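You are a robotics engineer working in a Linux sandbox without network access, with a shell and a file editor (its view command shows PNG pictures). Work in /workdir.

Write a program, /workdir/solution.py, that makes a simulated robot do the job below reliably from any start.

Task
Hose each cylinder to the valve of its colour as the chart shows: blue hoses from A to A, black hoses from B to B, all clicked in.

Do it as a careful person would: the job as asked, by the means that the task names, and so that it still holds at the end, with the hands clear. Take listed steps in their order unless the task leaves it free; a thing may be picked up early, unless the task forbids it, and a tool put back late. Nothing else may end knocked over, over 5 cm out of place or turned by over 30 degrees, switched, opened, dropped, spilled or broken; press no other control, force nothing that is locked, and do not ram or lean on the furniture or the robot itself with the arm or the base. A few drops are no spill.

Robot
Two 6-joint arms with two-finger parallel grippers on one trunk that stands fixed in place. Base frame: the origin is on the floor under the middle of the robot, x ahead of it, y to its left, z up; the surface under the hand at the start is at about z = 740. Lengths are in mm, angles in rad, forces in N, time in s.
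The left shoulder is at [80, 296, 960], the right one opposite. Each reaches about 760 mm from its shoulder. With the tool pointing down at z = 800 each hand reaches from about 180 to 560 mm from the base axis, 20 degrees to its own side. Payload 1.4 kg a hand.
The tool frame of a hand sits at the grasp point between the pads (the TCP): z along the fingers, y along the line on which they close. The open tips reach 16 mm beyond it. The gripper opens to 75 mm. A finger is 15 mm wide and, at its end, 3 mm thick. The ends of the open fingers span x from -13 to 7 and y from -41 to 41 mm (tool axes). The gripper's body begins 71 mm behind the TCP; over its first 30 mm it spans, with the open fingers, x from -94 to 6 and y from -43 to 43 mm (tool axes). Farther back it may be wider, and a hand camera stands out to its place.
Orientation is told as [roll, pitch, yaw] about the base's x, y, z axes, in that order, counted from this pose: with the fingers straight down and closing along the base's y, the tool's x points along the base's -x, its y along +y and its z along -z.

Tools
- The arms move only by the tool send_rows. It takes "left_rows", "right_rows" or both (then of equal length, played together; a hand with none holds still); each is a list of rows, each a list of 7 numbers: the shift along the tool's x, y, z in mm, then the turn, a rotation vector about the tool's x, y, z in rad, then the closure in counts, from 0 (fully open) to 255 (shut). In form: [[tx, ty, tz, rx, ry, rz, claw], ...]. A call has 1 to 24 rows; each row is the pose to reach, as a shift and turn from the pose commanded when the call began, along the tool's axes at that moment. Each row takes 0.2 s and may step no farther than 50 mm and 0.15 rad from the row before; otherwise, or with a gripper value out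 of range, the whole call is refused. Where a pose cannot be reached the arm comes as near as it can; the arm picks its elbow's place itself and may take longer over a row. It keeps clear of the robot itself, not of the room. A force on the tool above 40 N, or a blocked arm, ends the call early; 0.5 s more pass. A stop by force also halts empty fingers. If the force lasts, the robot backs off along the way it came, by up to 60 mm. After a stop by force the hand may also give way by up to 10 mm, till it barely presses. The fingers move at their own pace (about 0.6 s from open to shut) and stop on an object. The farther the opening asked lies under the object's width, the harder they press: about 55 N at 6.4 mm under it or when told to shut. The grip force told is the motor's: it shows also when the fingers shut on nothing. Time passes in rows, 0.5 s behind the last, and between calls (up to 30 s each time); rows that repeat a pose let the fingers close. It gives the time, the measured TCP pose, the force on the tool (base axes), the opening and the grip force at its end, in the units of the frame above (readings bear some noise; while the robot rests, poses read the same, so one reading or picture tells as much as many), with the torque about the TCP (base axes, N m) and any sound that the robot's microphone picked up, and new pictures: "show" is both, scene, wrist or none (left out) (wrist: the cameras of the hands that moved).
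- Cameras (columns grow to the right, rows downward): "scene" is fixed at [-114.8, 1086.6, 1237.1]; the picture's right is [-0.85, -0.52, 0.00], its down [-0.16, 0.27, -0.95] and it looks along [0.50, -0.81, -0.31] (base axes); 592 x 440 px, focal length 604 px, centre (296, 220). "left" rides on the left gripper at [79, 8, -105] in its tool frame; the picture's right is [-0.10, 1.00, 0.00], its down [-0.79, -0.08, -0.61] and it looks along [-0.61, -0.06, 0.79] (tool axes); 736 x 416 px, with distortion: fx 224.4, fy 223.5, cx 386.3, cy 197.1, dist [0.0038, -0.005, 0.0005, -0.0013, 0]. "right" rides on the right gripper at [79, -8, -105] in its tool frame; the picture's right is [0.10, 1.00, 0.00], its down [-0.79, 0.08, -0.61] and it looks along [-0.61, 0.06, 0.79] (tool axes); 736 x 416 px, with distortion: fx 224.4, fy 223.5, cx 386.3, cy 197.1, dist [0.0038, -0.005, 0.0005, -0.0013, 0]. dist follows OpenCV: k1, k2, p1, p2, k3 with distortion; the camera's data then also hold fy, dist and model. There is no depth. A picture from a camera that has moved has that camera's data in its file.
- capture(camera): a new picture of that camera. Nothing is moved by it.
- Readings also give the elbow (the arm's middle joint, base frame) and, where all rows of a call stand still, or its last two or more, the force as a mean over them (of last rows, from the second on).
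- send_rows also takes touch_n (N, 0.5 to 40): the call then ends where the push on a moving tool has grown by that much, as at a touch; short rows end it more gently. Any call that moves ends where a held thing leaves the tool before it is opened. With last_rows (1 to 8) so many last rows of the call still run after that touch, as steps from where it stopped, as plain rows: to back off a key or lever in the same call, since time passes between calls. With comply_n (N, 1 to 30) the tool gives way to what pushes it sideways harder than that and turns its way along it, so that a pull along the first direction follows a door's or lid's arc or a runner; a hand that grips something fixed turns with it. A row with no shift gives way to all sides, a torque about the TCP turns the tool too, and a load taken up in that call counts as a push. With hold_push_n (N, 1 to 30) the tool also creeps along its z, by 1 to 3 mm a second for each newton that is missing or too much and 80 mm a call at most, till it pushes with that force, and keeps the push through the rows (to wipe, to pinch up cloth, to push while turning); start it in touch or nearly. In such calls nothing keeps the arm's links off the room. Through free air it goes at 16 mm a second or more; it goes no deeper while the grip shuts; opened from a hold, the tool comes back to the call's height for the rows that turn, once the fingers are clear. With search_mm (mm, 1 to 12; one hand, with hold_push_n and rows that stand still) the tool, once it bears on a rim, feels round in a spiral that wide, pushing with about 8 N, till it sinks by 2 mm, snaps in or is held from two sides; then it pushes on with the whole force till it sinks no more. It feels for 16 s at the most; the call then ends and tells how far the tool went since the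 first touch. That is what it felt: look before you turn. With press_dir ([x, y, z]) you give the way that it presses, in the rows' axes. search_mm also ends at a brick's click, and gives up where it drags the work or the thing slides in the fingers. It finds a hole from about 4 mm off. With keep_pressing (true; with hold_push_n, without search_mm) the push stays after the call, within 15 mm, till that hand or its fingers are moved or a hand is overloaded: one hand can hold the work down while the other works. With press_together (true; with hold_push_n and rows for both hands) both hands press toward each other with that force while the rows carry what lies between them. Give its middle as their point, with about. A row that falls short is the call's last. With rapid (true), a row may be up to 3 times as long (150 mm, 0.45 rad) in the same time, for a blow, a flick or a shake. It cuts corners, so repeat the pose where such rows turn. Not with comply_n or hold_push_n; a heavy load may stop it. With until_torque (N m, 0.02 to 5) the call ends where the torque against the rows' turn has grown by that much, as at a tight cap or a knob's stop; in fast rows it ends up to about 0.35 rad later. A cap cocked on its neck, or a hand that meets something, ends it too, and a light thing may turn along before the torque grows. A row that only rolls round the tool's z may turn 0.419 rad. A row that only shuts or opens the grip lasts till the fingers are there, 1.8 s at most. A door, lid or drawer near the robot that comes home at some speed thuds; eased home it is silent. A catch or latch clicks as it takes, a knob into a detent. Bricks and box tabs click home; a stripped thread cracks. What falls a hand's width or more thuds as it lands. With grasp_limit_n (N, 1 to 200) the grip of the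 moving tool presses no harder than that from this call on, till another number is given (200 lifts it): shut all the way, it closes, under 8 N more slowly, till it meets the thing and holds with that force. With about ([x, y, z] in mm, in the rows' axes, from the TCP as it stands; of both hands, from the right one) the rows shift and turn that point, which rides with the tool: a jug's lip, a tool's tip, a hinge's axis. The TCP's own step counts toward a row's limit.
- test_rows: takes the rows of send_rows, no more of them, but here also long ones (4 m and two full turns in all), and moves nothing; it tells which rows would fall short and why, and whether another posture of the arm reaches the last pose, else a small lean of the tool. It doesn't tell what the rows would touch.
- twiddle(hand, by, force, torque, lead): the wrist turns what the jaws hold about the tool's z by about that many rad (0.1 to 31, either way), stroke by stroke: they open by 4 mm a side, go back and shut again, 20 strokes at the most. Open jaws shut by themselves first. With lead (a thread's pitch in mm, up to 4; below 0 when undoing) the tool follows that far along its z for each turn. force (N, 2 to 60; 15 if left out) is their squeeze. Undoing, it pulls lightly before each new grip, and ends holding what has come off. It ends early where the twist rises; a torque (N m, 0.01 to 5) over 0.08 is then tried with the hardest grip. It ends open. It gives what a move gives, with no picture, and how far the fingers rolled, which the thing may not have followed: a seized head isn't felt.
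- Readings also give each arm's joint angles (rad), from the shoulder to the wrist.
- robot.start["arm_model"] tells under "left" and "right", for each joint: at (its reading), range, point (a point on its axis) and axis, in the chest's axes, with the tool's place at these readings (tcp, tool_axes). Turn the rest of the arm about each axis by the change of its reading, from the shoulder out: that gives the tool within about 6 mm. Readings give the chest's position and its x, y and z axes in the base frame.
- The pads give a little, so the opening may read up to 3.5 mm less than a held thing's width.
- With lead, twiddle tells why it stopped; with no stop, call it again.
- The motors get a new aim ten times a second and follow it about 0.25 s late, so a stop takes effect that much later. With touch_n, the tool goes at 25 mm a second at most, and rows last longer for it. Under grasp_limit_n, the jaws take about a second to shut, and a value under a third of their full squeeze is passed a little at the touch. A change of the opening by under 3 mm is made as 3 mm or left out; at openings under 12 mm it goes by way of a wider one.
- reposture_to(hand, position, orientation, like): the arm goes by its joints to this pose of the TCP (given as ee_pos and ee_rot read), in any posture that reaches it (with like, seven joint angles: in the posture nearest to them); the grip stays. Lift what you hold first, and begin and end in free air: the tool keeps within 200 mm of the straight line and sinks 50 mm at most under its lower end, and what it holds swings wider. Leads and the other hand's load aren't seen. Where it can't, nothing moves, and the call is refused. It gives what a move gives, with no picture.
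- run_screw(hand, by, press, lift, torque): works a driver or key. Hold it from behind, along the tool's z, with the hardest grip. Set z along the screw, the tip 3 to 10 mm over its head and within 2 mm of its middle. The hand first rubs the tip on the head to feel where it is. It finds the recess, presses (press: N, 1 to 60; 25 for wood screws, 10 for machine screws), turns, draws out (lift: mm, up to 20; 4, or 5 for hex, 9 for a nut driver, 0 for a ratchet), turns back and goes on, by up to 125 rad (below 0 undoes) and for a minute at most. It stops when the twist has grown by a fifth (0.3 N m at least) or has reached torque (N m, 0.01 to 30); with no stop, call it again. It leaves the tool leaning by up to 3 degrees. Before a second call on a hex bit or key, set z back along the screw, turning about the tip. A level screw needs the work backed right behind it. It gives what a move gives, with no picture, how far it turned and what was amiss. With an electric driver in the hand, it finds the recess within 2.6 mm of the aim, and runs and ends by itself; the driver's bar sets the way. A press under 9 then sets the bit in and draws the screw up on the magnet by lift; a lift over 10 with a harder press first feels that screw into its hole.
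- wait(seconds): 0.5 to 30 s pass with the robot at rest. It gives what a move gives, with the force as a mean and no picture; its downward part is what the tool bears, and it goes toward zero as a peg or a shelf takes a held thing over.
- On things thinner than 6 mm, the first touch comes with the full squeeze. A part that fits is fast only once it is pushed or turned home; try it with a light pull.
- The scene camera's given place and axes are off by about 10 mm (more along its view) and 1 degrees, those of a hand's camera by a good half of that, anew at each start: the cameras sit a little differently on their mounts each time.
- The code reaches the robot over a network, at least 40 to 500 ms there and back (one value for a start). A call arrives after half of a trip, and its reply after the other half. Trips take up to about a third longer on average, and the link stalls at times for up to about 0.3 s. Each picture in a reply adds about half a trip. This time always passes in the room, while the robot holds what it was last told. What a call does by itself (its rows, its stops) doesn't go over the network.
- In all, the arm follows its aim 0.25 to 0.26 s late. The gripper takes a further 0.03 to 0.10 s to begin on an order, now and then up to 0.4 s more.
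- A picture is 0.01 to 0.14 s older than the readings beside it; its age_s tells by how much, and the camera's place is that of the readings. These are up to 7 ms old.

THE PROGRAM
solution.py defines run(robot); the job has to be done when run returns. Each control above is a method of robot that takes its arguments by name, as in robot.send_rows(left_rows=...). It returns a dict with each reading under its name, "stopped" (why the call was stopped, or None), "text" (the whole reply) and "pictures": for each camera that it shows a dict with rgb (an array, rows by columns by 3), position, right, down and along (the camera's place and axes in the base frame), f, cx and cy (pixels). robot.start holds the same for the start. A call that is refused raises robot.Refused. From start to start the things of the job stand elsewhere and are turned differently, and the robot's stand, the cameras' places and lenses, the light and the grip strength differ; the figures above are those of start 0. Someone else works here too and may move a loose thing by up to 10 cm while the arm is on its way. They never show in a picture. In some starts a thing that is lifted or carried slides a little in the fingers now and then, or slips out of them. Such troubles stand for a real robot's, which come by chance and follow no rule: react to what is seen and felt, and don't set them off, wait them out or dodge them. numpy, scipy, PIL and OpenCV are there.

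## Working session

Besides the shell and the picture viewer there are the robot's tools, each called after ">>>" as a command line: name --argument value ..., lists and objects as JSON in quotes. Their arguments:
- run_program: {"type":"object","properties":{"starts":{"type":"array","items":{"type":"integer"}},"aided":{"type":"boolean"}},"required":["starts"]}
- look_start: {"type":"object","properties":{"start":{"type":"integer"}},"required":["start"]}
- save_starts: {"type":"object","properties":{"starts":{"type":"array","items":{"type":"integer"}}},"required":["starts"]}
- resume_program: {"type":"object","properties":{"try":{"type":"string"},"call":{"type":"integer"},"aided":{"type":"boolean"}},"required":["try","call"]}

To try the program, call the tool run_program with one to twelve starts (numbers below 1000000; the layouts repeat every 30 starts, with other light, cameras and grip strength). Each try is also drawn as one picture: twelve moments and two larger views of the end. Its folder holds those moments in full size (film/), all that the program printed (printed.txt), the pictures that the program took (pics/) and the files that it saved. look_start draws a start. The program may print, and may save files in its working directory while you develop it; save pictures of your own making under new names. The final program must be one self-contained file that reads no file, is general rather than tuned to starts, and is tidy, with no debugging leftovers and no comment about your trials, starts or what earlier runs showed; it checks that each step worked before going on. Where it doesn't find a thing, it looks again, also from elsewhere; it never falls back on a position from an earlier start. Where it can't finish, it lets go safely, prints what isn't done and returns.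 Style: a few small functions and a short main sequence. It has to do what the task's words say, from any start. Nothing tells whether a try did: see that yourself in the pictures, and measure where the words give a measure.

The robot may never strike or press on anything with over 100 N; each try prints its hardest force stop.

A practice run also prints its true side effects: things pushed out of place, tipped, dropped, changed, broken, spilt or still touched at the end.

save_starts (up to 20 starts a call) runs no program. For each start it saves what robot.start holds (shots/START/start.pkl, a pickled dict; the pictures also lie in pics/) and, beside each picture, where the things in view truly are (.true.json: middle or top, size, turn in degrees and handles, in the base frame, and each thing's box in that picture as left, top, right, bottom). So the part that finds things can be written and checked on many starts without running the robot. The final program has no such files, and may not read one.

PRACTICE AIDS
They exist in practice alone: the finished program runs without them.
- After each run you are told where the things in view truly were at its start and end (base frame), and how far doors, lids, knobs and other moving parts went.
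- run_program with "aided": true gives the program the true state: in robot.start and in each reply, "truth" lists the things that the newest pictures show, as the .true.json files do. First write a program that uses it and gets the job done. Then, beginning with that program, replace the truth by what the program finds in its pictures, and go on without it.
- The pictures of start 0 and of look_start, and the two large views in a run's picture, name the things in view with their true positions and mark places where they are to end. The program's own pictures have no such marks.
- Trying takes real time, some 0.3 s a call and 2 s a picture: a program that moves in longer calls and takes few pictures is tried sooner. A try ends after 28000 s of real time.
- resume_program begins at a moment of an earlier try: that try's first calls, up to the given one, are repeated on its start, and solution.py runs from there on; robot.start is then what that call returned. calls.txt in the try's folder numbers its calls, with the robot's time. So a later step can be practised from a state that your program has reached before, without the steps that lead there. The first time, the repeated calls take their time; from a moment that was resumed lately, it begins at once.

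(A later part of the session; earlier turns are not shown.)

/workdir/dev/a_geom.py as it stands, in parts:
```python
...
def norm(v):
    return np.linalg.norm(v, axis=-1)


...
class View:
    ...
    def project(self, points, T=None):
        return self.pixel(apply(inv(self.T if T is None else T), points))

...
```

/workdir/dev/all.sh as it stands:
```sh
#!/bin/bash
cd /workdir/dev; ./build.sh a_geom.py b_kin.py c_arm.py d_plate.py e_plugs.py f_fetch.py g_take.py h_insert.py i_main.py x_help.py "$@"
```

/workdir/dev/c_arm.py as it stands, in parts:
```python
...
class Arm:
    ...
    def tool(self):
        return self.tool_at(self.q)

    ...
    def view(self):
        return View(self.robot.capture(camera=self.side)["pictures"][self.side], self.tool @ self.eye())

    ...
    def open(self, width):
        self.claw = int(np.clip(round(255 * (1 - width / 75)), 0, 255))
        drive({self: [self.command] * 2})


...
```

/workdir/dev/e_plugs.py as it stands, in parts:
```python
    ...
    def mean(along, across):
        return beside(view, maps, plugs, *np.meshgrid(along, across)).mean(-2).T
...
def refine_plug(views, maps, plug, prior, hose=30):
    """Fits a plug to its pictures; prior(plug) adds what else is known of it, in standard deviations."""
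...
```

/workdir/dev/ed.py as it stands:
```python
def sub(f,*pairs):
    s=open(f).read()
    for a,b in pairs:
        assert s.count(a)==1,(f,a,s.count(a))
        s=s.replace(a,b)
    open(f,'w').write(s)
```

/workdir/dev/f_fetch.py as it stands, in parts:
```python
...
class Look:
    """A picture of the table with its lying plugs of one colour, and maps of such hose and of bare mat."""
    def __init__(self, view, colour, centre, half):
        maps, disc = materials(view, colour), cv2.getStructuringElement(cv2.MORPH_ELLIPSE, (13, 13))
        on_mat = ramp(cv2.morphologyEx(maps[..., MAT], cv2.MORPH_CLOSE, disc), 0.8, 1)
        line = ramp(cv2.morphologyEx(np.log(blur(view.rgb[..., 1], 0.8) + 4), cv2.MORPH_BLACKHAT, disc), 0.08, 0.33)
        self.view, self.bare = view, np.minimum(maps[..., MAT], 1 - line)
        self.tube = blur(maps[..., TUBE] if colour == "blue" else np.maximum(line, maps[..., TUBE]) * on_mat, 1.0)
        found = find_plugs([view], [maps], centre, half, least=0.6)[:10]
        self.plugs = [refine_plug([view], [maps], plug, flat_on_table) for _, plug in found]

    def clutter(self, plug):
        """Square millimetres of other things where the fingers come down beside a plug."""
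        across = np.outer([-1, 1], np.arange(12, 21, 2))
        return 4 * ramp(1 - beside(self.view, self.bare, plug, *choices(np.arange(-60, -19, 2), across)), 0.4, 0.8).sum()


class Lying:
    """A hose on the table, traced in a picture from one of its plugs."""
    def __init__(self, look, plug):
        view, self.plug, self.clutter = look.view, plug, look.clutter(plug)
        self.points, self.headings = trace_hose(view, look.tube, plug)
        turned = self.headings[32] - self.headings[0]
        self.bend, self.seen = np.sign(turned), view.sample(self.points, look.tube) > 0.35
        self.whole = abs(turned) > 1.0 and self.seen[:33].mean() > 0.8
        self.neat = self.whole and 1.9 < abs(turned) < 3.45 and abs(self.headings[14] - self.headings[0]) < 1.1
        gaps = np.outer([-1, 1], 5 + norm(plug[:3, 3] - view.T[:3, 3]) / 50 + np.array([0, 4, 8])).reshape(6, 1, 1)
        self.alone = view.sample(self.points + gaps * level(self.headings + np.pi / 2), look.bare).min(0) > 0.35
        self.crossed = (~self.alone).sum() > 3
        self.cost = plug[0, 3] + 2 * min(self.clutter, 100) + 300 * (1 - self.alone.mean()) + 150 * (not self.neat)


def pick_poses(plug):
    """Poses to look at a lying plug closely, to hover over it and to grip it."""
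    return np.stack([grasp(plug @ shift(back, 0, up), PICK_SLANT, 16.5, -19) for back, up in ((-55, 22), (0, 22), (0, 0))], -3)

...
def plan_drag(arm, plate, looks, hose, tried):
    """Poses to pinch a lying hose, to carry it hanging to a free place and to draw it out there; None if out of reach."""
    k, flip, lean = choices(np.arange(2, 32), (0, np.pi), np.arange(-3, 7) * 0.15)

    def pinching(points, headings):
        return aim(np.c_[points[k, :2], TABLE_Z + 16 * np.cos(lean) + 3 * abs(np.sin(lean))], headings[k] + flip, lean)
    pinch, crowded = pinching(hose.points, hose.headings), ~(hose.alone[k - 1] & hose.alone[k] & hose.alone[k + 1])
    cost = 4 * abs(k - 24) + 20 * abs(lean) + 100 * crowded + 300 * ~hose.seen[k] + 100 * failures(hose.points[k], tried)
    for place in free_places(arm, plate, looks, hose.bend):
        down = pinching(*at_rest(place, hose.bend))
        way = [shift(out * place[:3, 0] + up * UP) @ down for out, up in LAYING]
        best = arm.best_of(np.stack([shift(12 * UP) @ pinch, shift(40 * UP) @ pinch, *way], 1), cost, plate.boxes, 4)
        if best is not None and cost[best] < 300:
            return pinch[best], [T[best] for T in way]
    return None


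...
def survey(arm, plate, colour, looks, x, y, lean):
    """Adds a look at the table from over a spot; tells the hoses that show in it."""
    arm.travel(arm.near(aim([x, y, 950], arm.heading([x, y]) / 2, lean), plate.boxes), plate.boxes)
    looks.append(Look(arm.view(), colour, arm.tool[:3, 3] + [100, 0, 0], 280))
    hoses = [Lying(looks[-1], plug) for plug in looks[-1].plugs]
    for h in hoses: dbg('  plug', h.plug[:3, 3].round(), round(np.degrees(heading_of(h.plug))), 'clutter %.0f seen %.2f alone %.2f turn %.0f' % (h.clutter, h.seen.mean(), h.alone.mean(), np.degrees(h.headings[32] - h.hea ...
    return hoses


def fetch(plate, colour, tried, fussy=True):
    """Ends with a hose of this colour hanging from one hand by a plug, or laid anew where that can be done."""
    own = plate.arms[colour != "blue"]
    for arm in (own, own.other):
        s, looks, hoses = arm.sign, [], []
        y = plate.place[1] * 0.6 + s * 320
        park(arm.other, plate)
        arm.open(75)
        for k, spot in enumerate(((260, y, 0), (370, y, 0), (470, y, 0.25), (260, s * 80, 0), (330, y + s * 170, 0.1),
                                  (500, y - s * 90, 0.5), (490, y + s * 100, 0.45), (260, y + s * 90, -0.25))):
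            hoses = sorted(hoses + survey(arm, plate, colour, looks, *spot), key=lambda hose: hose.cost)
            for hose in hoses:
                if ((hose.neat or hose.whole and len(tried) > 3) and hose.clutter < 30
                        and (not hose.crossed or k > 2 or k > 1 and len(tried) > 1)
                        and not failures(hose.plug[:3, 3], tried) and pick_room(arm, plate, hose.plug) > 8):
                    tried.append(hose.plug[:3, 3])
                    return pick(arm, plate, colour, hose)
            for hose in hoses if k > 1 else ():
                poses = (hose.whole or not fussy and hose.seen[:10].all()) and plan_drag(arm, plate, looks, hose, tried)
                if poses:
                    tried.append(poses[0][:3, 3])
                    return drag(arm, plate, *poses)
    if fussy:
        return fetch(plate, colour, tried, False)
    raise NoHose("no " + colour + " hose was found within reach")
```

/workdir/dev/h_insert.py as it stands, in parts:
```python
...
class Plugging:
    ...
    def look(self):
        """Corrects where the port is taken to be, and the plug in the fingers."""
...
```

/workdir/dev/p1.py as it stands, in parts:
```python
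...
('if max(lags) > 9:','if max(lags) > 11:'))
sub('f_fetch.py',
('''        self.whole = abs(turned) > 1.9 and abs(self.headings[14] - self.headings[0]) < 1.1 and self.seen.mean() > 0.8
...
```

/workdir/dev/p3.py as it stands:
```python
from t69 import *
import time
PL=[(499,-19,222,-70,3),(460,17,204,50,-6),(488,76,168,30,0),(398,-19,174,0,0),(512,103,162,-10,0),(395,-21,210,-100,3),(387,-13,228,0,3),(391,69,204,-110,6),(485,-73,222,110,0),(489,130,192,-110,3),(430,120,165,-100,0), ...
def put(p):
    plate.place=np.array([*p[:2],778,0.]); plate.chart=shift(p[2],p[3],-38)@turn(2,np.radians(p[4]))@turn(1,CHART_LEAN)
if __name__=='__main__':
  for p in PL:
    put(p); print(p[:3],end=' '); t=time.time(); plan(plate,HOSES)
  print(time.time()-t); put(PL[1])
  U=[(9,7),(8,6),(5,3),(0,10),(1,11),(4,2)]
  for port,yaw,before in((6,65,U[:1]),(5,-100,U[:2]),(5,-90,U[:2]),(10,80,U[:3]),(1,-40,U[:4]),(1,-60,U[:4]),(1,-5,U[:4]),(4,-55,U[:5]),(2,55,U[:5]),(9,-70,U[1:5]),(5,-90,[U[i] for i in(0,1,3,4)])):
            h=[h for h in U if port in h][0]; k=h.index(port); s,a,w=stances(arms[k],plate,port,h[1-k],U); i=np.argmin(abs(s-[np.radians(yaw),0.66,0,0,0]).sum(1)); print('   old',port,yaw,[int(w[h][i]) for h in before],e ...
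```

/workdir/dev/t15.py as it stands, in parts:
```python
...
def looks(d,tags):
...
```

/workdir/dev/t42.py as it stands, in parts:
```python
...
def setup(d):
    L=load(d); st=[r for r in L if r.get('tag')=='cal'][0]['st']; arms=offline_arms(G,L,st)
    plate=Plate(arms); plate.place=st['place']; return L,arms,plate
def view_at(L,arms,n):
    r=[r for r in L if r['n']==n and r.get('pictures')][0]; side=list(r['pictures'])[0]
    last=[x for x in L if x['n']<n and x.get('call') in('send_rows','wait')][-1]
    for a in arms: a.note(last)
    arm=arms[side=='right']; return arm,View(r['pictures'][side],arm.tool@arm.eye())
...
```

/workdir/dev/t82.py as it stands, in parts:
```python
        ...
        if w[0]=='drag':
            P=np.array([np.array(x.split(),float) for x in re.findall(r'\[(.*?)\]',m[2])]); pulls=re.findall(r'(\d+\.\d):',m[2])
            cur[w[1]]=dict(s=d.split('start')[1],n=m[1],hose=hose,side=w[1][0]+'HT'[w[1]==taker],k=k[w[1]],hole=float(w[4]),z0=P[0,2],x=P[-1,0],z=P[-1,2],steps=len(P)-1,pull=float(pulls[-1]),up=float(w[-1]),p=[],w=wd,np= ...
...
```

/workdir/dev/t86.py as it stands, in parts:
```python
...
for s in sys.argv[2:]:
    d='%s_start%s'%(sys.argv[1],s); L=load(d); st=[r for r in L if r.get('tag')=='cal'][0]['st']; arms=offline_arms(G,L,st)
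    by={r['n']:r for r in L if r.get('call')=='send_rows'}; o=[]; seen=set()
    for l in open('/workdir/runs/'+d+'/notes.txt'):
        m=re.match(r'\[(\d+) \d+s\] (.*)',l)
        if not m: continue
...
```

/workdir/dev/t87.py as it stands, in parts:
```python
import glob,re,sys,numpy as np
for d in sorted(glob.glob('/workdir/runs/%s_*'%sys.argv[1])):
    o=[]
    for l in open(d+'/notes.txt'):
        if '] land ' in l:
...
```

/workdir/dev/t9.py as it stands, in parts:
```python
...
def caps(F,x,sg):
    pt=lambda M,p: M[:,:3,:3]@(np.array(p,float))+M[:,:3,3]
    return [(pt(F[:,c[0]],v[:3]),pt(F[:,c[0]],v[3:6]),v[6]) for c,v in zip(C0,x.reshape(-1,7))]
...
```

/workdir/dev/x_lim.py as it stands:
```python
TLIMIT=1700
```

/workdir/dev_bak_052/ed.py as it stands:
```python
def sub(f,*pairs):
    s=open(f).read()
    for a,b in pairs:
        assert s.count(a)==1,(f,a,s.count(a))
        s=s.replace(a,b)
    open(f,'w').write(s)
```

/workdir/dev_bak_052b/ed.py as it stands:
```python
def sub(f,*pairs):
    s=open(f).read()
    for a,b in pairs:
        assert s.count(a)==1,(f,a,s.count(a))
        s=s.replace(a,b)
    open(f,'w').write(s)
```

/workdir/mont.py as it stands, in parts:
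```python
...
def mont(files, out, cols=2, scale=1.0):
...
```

View /workdir/v/m.png

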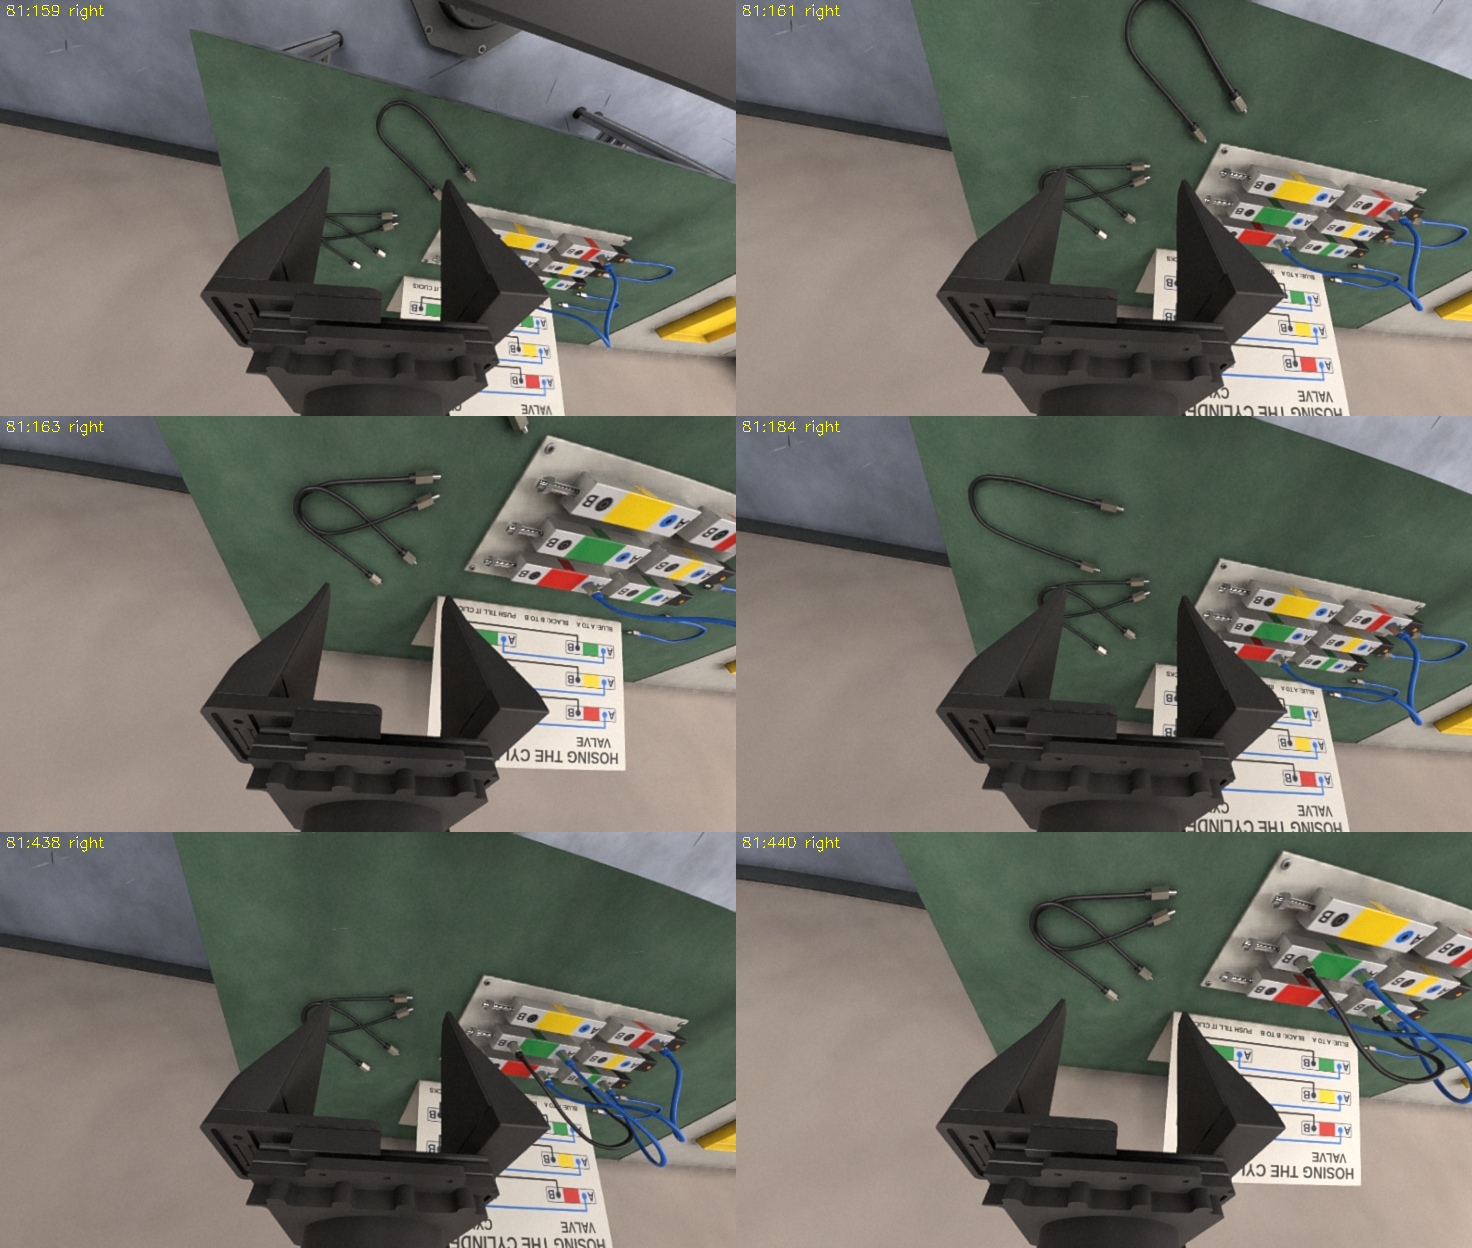

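```bash
cd /workdir/dev; cat > t88.py <<'E'
# crossed hoses at each pinch: alone pattern
from t42 import *
import re,glob
ims=[]
for s in sys.argv[2:]:
    d='%s_start%s'%(sys.argv[1],s); L,arms,plate=setup(d); caps=[]
    for l in open('/workdir/runs/'+d+'/notes.txt'):
        m=re.match(r'\[(\d+) \d+s\] (.*)',l)
        if not m: continue
        w=m[2].split()
        if w[0]=='STEP': col='blue' if 'blue' in l else 'black'; caps=[]
        if w[0]=='plug' and int(m[1]) not in caps: caps.append(int(m[1]))
        if w[0]=='pinch':
            p=np.array(re.search(r'\[(.*?)\]',m[2])[1].split(),float); H=[]
            for n in caps:
                arm,v=view_at(L,arms,n); lk=Look(v,col,arm.tool[:3,3]+[100,0,0],280)
                H+=[(Lying(lk,q),v,n) for q in lk.plugs]
            H=[x for x in H if x[0].whole and norm(x[0].points[:,:2]-p[:2]).min()<6]
            if not H: continue
            h,v,n=min(H,key=lambda x:x[0].cost); k=norm(h.points[:,:2]-p[:2]).argmin()
            pat=''.join('P' if i==k else '.' if a else 'x' for i,a in enumerate(h.alone))
            print(s,m[1],n,pat,w[-9:-8] and re.search(r'\] (\d\.\d) ',m[2])[1],flush=True)
            if h.crossed:
                im=np.ascontiguousarray(np.uint8(v.rgb)[...,::-1]); px=v.project(h.points); c=np.int32(np.clip(px.mean(0),[130,110],[606,306]))
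                im=cv2.resize(im[c[1]-110:c[1]+110,c[0]-130:c[0]+130],None,fx=1.4,fy=1.4); px=(px-c+[130,110])*1.4
                for i,(q,a) in enumerate(zip(px,h.alone)): cv2.circle(im,tuple(np.int32(q)),5 if i==k else 1,(0,255,255) if a else (0,0,255),1)
                cv2.putText(im,'%s:%s'%(s,m[1]),(5,15),0,0.5,(0,255,255),1); ims.append(im)
mont(ims[:16],'/workdir/v/m.png',4)
E
python3 t88.py 052 81 102 105 68 71 92 95 96 99 109 74
```

```text
81 171 159 ...................xx...P.................... 4.4
81 312 303 ........................P.................... 4.6
81 449 440 ........xxx.......xx....P..........xxx....... 5.1
81 470 460 .......xxxxx..........xx.P........xx......... 5.1
81 581 568 ........xxxxxx..xx.x....P................xxxx 4.6
81 603 594 ........................P.x.................x 4.2
81 706 695 ......xxxxxxxx..x.......P..............xxxxxx 4.6
102 59 48 x.....xxx.xxxxxxx.......P..........xxxxxxxxxx 4.8
102 199 186 .........xxxxxxxxxxxxxx..P................... 4.8
102 350 344 ........................P.................... 4.8
102 486 480 ..................xxxxx.P.xxxxxx............. 5.2
102 510 499 ....xxxxxxx.............P.................... 5.0
102 814 801 xx..xxxxx..xxxxx........P......xxxxxxxxx..... 5.2
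105 268 258 ........................P.................... 4.6
105 392 386 ........................P.................... 4.9
105 531 523 .......................P..................... 4.6
105 670 661 x...................P........................ 4.2
105 694 681 xxxx....................P......x............. 4.6
68 52 41 ...........................P................. 5.0
68 73 63 ........................P.............xxxxxx. 4.3
68 201 188 x................P........................... 4.3
68 225 212 xxxx.xxxxxx............P.xxxxxxxxx.xxxxxxx... 4.3
68 359 351 ........................P........xxxxxxx..... 4.6
68 497 487 ........xxxxxxxxxxxxxxxx.P..xx..xxxxxxxx..... 4.6
71 94 82 .............x..............P...x.x......xx.. 4.1
71 379 369 xx..xx..................P.......xxx.......xxx 4.3
71 543 533 ............P.xxxxx..xxxxxxxxxxx............. 4.3
71 737 729 x.......................P.................... 5.0
92 276 263 .............................P............... 4.7
92 297 289 ...........xxxxxx.......P.................... 4.0
92 545 536 ................xxxxxx........P.............. 4.3
92 569 558 xxxxxx..................P...xx..............x 4.7
92 958 947 ........................P.................... 4.7
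95 56 46 ........................P....xx....x.....xxxx 4.5
95 77 67 ........................P....xxxxxxxxxxxxx..x 4.5
95 462 452 ..........P.xxxxxxxxxxxxx..xxxxx............x 4.9
95 598 590 ........................P.................... 4.5
95 619 611 ........................P..xxxxxxx........... 4.9
95 760 752 ..xxxx.xxxx.............P............xxxxx.xx 4.9
96 403 392 ........................P....xx...xxx........ 4.8
96 544 536 ........................P.....x.............. 4.5
99 59 51 ........................P...............xxxxx 4.0
99 526 516 ........................P.................... 4.3
109 511 501 ..................P.xxxxx.................... 4.1
109 651 642 ........................P.................... 4.4
74 287 277 xxxxxxxxxx.................P...........x...xx 4.5
74 1154 1142 ...................xxxx.P.................... 5.1
74 1303 1292 xxx..xxx...............P................xxxx. 4.5
```

View /workdir/v/m.png

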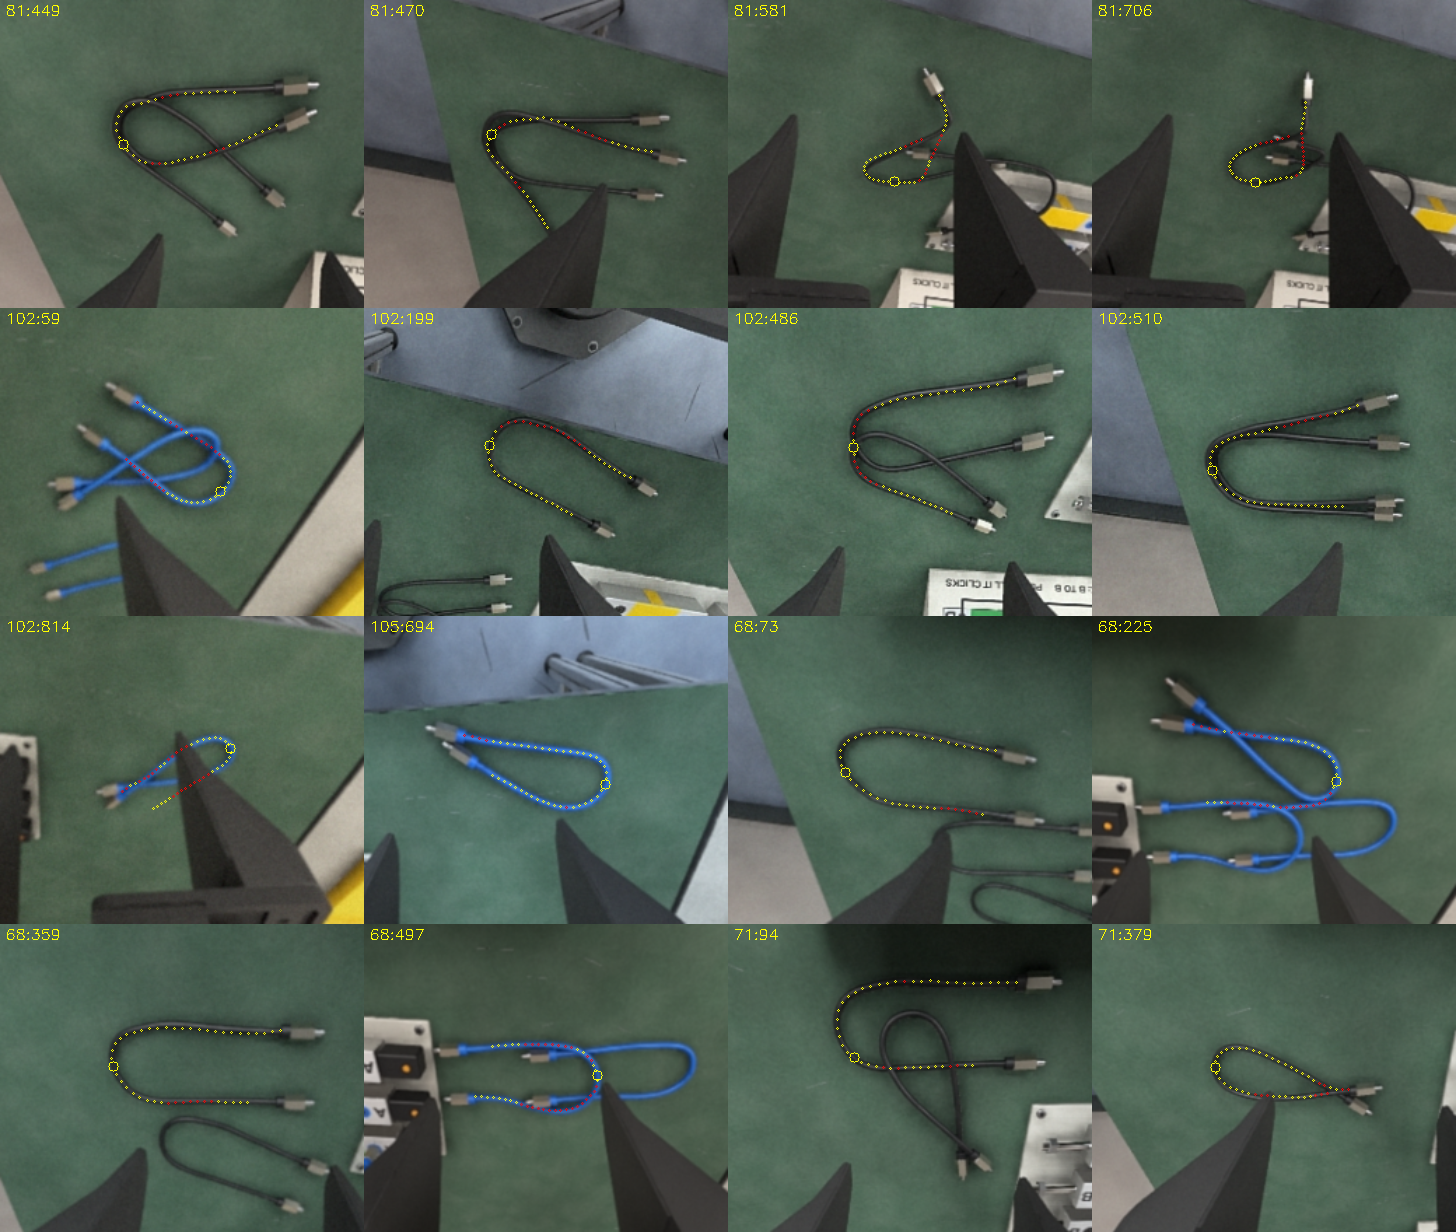

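```bash
cd /workdir/dev; grep "  plug" /workdir/runs/052_start81/notes.txt | awk '{n=substr($1,2)+0} n>895' | sed -E 's/ +/ /g; s/\[ /[/g; s/\.\]/]/g; s/\. / /g' | cut -c1-120 | head -8
python3 - <<'E'
from ed import sub
sub('f_fetch.py',("""        self.plugs = [refine_plug([view], [maps], plug, flat_on_table) for _, plug in found]
""","""        self.plugs = [refine_plug([view], [maps], plug, flat_on_table) for _, plug in found]
        self.hoses = []
"""),
("""        view, self.plug, self.clutter = look.view, plug, look.clutter(plug)
""","""        view, self.look, self.plug, self.clutter = look.view, look, plug, look.clutter(plug)
"""),
("""+ 150 * (not self.neat)
""","""+ 150 * (not self.neat)

    def shared(self):
        \"\"\"Which of its points lie on the traces of more than two plugs: there two hoses look like one.\"\"\"
        return sum(norm(self.points[:, None] - other.points).min(1) < 9 for other in self.look.hoses if other.whole) > 2
"""),
("100 * crowded + 300","100 * crowded + 70 * hose.shared()[k] + 300"),
("""    looks.append(Look(arm.view(), colour, arm.tool[:3, 3] + [100, 0, 0], 280))
    hoses = [Lying(looks[-1], plug) for plug in looks[-1].plugs]
    for h in hoses:""","""    look = Look(arm.view(), colour, arm.tool[:3, 3] + [100, 0, 0], 280)
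    look.hoses = [Lying(look, plug) for plug in look.plugs]
    looks.append(look)
    for h in look.hoses:"""),
("""    return hoses


def fetch""","""    return look.hoses


def fetch"""),
("return sum(norm(self.points[:, None] - other.points).min(1) < 9 for other in self.look.hoses if other.whole) > 2","return sum((norm(self.points[:, None] - other.points).min(1) < 9) & other.whole for other in self.look.hoses) > 2"))
sub('t88.py',("H+=[(Lying(lk,q),v,n) for q in lk.plugs]","lk.hoses=[Lying(lk,q) for q in lk.plugs]; H+=[(h,v,n) for h in lk.hoses]"),
("'.' if a else 'x' for","'s' if a and h.shared()[i] else '.' if a else 'x' for"),("            print(s,m[1]","            if h.shared().any(): print(s,m[1]"))
E
python3 t88.py 052 81 102 68 71 92 95 74
```

```text
[899 1737s] plug [299 -273 747] 148 clutter 16 seen 0.38 alone 0.44 turn -57 False X room 42
[899 1737s] plug [400 -377 747] 159 clutter 172 seen 0.11 alone 0.04 turn -15 False X room -227
[901 1741s] plug [400 -376 747] 158 clutter 110 seen 0.11 alone 0.56 turn -10 False X room -228
[901 1741s] plug [299 -271 747] 144 clutter 14 seen 0.38 alone 0.64 turn -41 False X room 48
[905 1749s] plug [303 -269 747] 141 clutter 4 seen 0.82 alone 0.73 turn 57 False X room 51
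[907 1754s] plug [399 -376 747] 157 clutter 86 seen 0.11 alone 0.53 turn -10 False X room -222
[907 1754s] plug [296 -273 747] 155 clutter 15 seen 0.33 alone 0.76 turn 0 False X room 36
[913 1767s] plug [294 -271 747] 151 clutter 15 seen 0.38 alone 0.62 turn -21 False X room 42
81 449 440 ........xxx.......xxssssPssssssssssxxxsssssss 5.1
81 470 460 .......xxxxxssssssssssxxsPssssssssxx......... 5.1
102 59 48 x.....xxxsxxxxxxxsssssssPssssssssssxxxxxxxxxx 4.8
102 486 480 ...sssssssssssssssxxxxxsPsxxxxxxsssssssssssss 5.2
102 510 499 ....xxxxxxxsssssssssssssPssssssssssssssssssss 5.0
68 225 212 xxxx.xxxxxx............P.xxxxxxxxxsxxxxxxx... 4.3
68 497 487 ........xxxxxxxxxxxxxxxx.P..xxssxxxxxxxx..... 4.6
71 94 82 .............x..............P...xsx.....sxx.. 4.1
71 543 533 ....ssssssssPsxxxxxssxxxxxxxxxxxsssssssssss.. 4.3
95 56 46 ..........ssssssssssssssPssssxxssssxsssssxxxx 4.5
74 287 277 xxxxxxxxxx.................P...........xsssxx 4.5
```

```bash
cd /workdir/dev; python3 - <<'E'
from ed import sub
sub('f_fetch.py',("(hose.neat or hose.whole and len(tried) > 3) and hose.clutter","(hose.neat or hose.whole and len(tried) > 3 or not fussy) and hose.clutter"),
("""                        and (not hose.crossed or k > 2 or k > 1 and len(tried) > 1)""","""                        and (not hose.crossed or k > 2 or k > 1 and len(tried) > 1)"""))
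E
grep -n "bend" f_fetch.py g_take.py | cut -c1-170; python3 -m pyflakes --version 2>/dev/null; ./all.sh x_lim.py; python3 p3.py 2>&1 | head -12 | cut -c1-200
```

```text
f_fetch.py:6:# The way of a hand that lays down a hose held by its bend, as mm toward the plugs and up: the legs stay taut.
f_fetch.py:15:    """A plug between the fingers: its pose in the tool frame, and the side to which its hose bends."""
f_fetch.py:17:    def __init__(self, plug, bend):
f_fetch.py:19:        self.plug, self.first, self.bend, self.fits = plug, plug, bend, 0
f_fetch.py:51:    """Follows a lying hose from its plug round the bend: points 7 mm apart, and its heading at each."""
f_fetch.py:91:        self.bend, self.seen = np.sign(turned), view.sample(self.points, look.tube) > 0.35
f_fetch.py:132:    arm.grip = Grip(inv(down) @ plug, hose.bend)
f_fetch.py:136:def free_places(arm, plate, looks, bend):
f_fetch.py:141:    area = apply(plugs, np.c_[along, -bend * across, 0 * along - 5])
f_fetch.py:148:def at_rest(plug, bend):
f_fetch.py:150:    headings = heading_of(plug) + np.pi + bend * np.pi * ramp(np.arange(33), 17, 31)
f_fetch.py:162:    for place in free_places(arm, plate, looks, hose.bend):
f_fetch.py:163:        down = pinching(*at_rest(place, hose.bend))
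g_take.py:11:    return np.array([max(plate.place[0] - 165, 240) + 30 * arm.sign * arm.grip.bend, 0, TABLE_Z])
g_take.py:16:    s, side, spot = arm.sign, -arm.sign * arm.grip.bend, standing_spot(arm, plate)
g_take.py:56:    arm.other.grip.bend *= -1
g_take.py:81:    arm.grip = Grip(plug, -arm.other.grip.bend)
g_take.py:92:    spot = shift(standing_spot(arm, plate)[0] - 62 * arm.sign * arm.grip.bend, arm.sign * 270, TABLE_Z) @ turn(2, -arm.sign * np.pi / 2)
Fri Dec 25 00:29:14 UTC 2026
(499, -19, 222) plan 9,7 0@-85/0@90 | 8,6 11@-65/294@55[-30,30] | 5,3 112@-80[-30,-30]/0@90 | 0,10 0@-90/325@80[-30,-30] | 1,11 223@-35[-30,-30]/1@80 | 4,2 86@-55[-30,30]/318@35[-30,30] |
(460, 17, 204) plan 9,7 0@-90/0@90 | 8,6 11@-65/294@55[-30,30] | 5,3 112@-80[-30,-30]/0@90 | 0,10 0@-90/305@80[0,-32] | 1,11 235@-40[-30,-30]/1@80 | 4,2 86@-55[-30,30]/318@35[-30,30] |
(488, 76, 168) plan 9,7 0@-90/0@90 | 8,6 11@-65/294@55[-30,30] | 5,3 112@-80[-30,-30]/0@90 | 0,10 0@-90/506@80*[-30,-30] | 1,11 223@-35[-30,-30]/1@80 | 4,2 86@-55[-30,30]/318@35[-30,30] |
(398, -19, 174) plan 9,7 0@-90/0@90 | 8,6 11@-65/294@55[-30,30] | 5,3 112@-80[-30,-30]/0@90 | 4,2 42@-55/344@65[0,32] | 0,10 23@-90/305@80[0,-32] | 1,11 614@-65*[-30,-30]/1@80 |
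(512, 103, 162) plan 0,10 0@-90/556@20* | 9,7 43@-65[0,32]/0@90 | 8,6 11@-65/309@55[-30,30] | 5,3 626@-85*[-45,0]/0@90 | 1,11 223@-35[-30,-30]/7@70 | 4,2 86@-55[-30,30]/318@35[-30,30] |
(395, -21, 210) plan 9,7 0@-90/0@90 | 8,6 11@-65/294@55[-30,30] | 5,3 112@-80[-30,-30]/0@90 | 4,2 42@-55/344@65[0,32] | 0,10 23@-90/305@80[0,-32] | 1,11 614@-65*[-30,-30]/1@80 |
(387, -13, 228) plan 9,7 0@-90/0@90 | 8,6 11@-65/294@55[-30,30] | 5,3 112@-80[-30,-30]/0@90 | 0,10 0@-90/305@80[0,-32] | 1,11 959@-70[-30,-30]/1@80 | 4,2 86@-55[-30,30]/892@65[-30,30] |
(391, 69, 204) plan 9,7 0@-90/0@90 | 8,6 11@-65/294@55[-30,30] | 5,3 112@-80[-30,-30]/0@90 | 4,2 42@-55/344@65[0,32] | 0,10 23@-90/305@80[0,-32] | 1,11 614@-65*[-30,-30]/1@80 |
(485, -73, 222) plan 9,7 0@-85/0@90 | 8,6 11@-65/294@55[-30,30] | 5,3 112@-80[-30,-30]/0@90 | 0,10 0@-90/305@80[0,-32] | 1,11 223@-35[-30,-30]/1@80 | 4,2 86@-55[-30,30]/318@35[-30,30] |
(489, 130, 192) plan 0,10 0@-85/631@20* | 9,7 43@-65[0,32]/0@90 | 8,6 11@-65/309@55[-30,30] | 1,11 223@-35[-30,-30]/1@80 | 5,3 626@-85*[-45,0]/0@90 | 4,2 86@-55[-30,30]/318@35[-30,30] |
(430, 120, 165) plan 9,7 0@-90/0@90 | 8,6 11@-65/294@55[-30,30] | 5,3 112@-80[-30,-30]/0@90 | 0,10 0@-85/325@80[-30,-30] | 1,11 429@-55[-30,-30]/1@80 | 4,2 86@-55[-30,30]/355@55[-30,30] |
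(430, -70, 165) plan 9,7 0@-90/0@90 | 8,6 11@-65/294@55[-30,30] | 5,3 112@-80[-30,-30]/0@90 | 4,2 42@-55/294@55[-30,30] | 0,10 23@-90/305@80[0,-32] | 1,11 382@-50[-30,-30]/1@80 |
```

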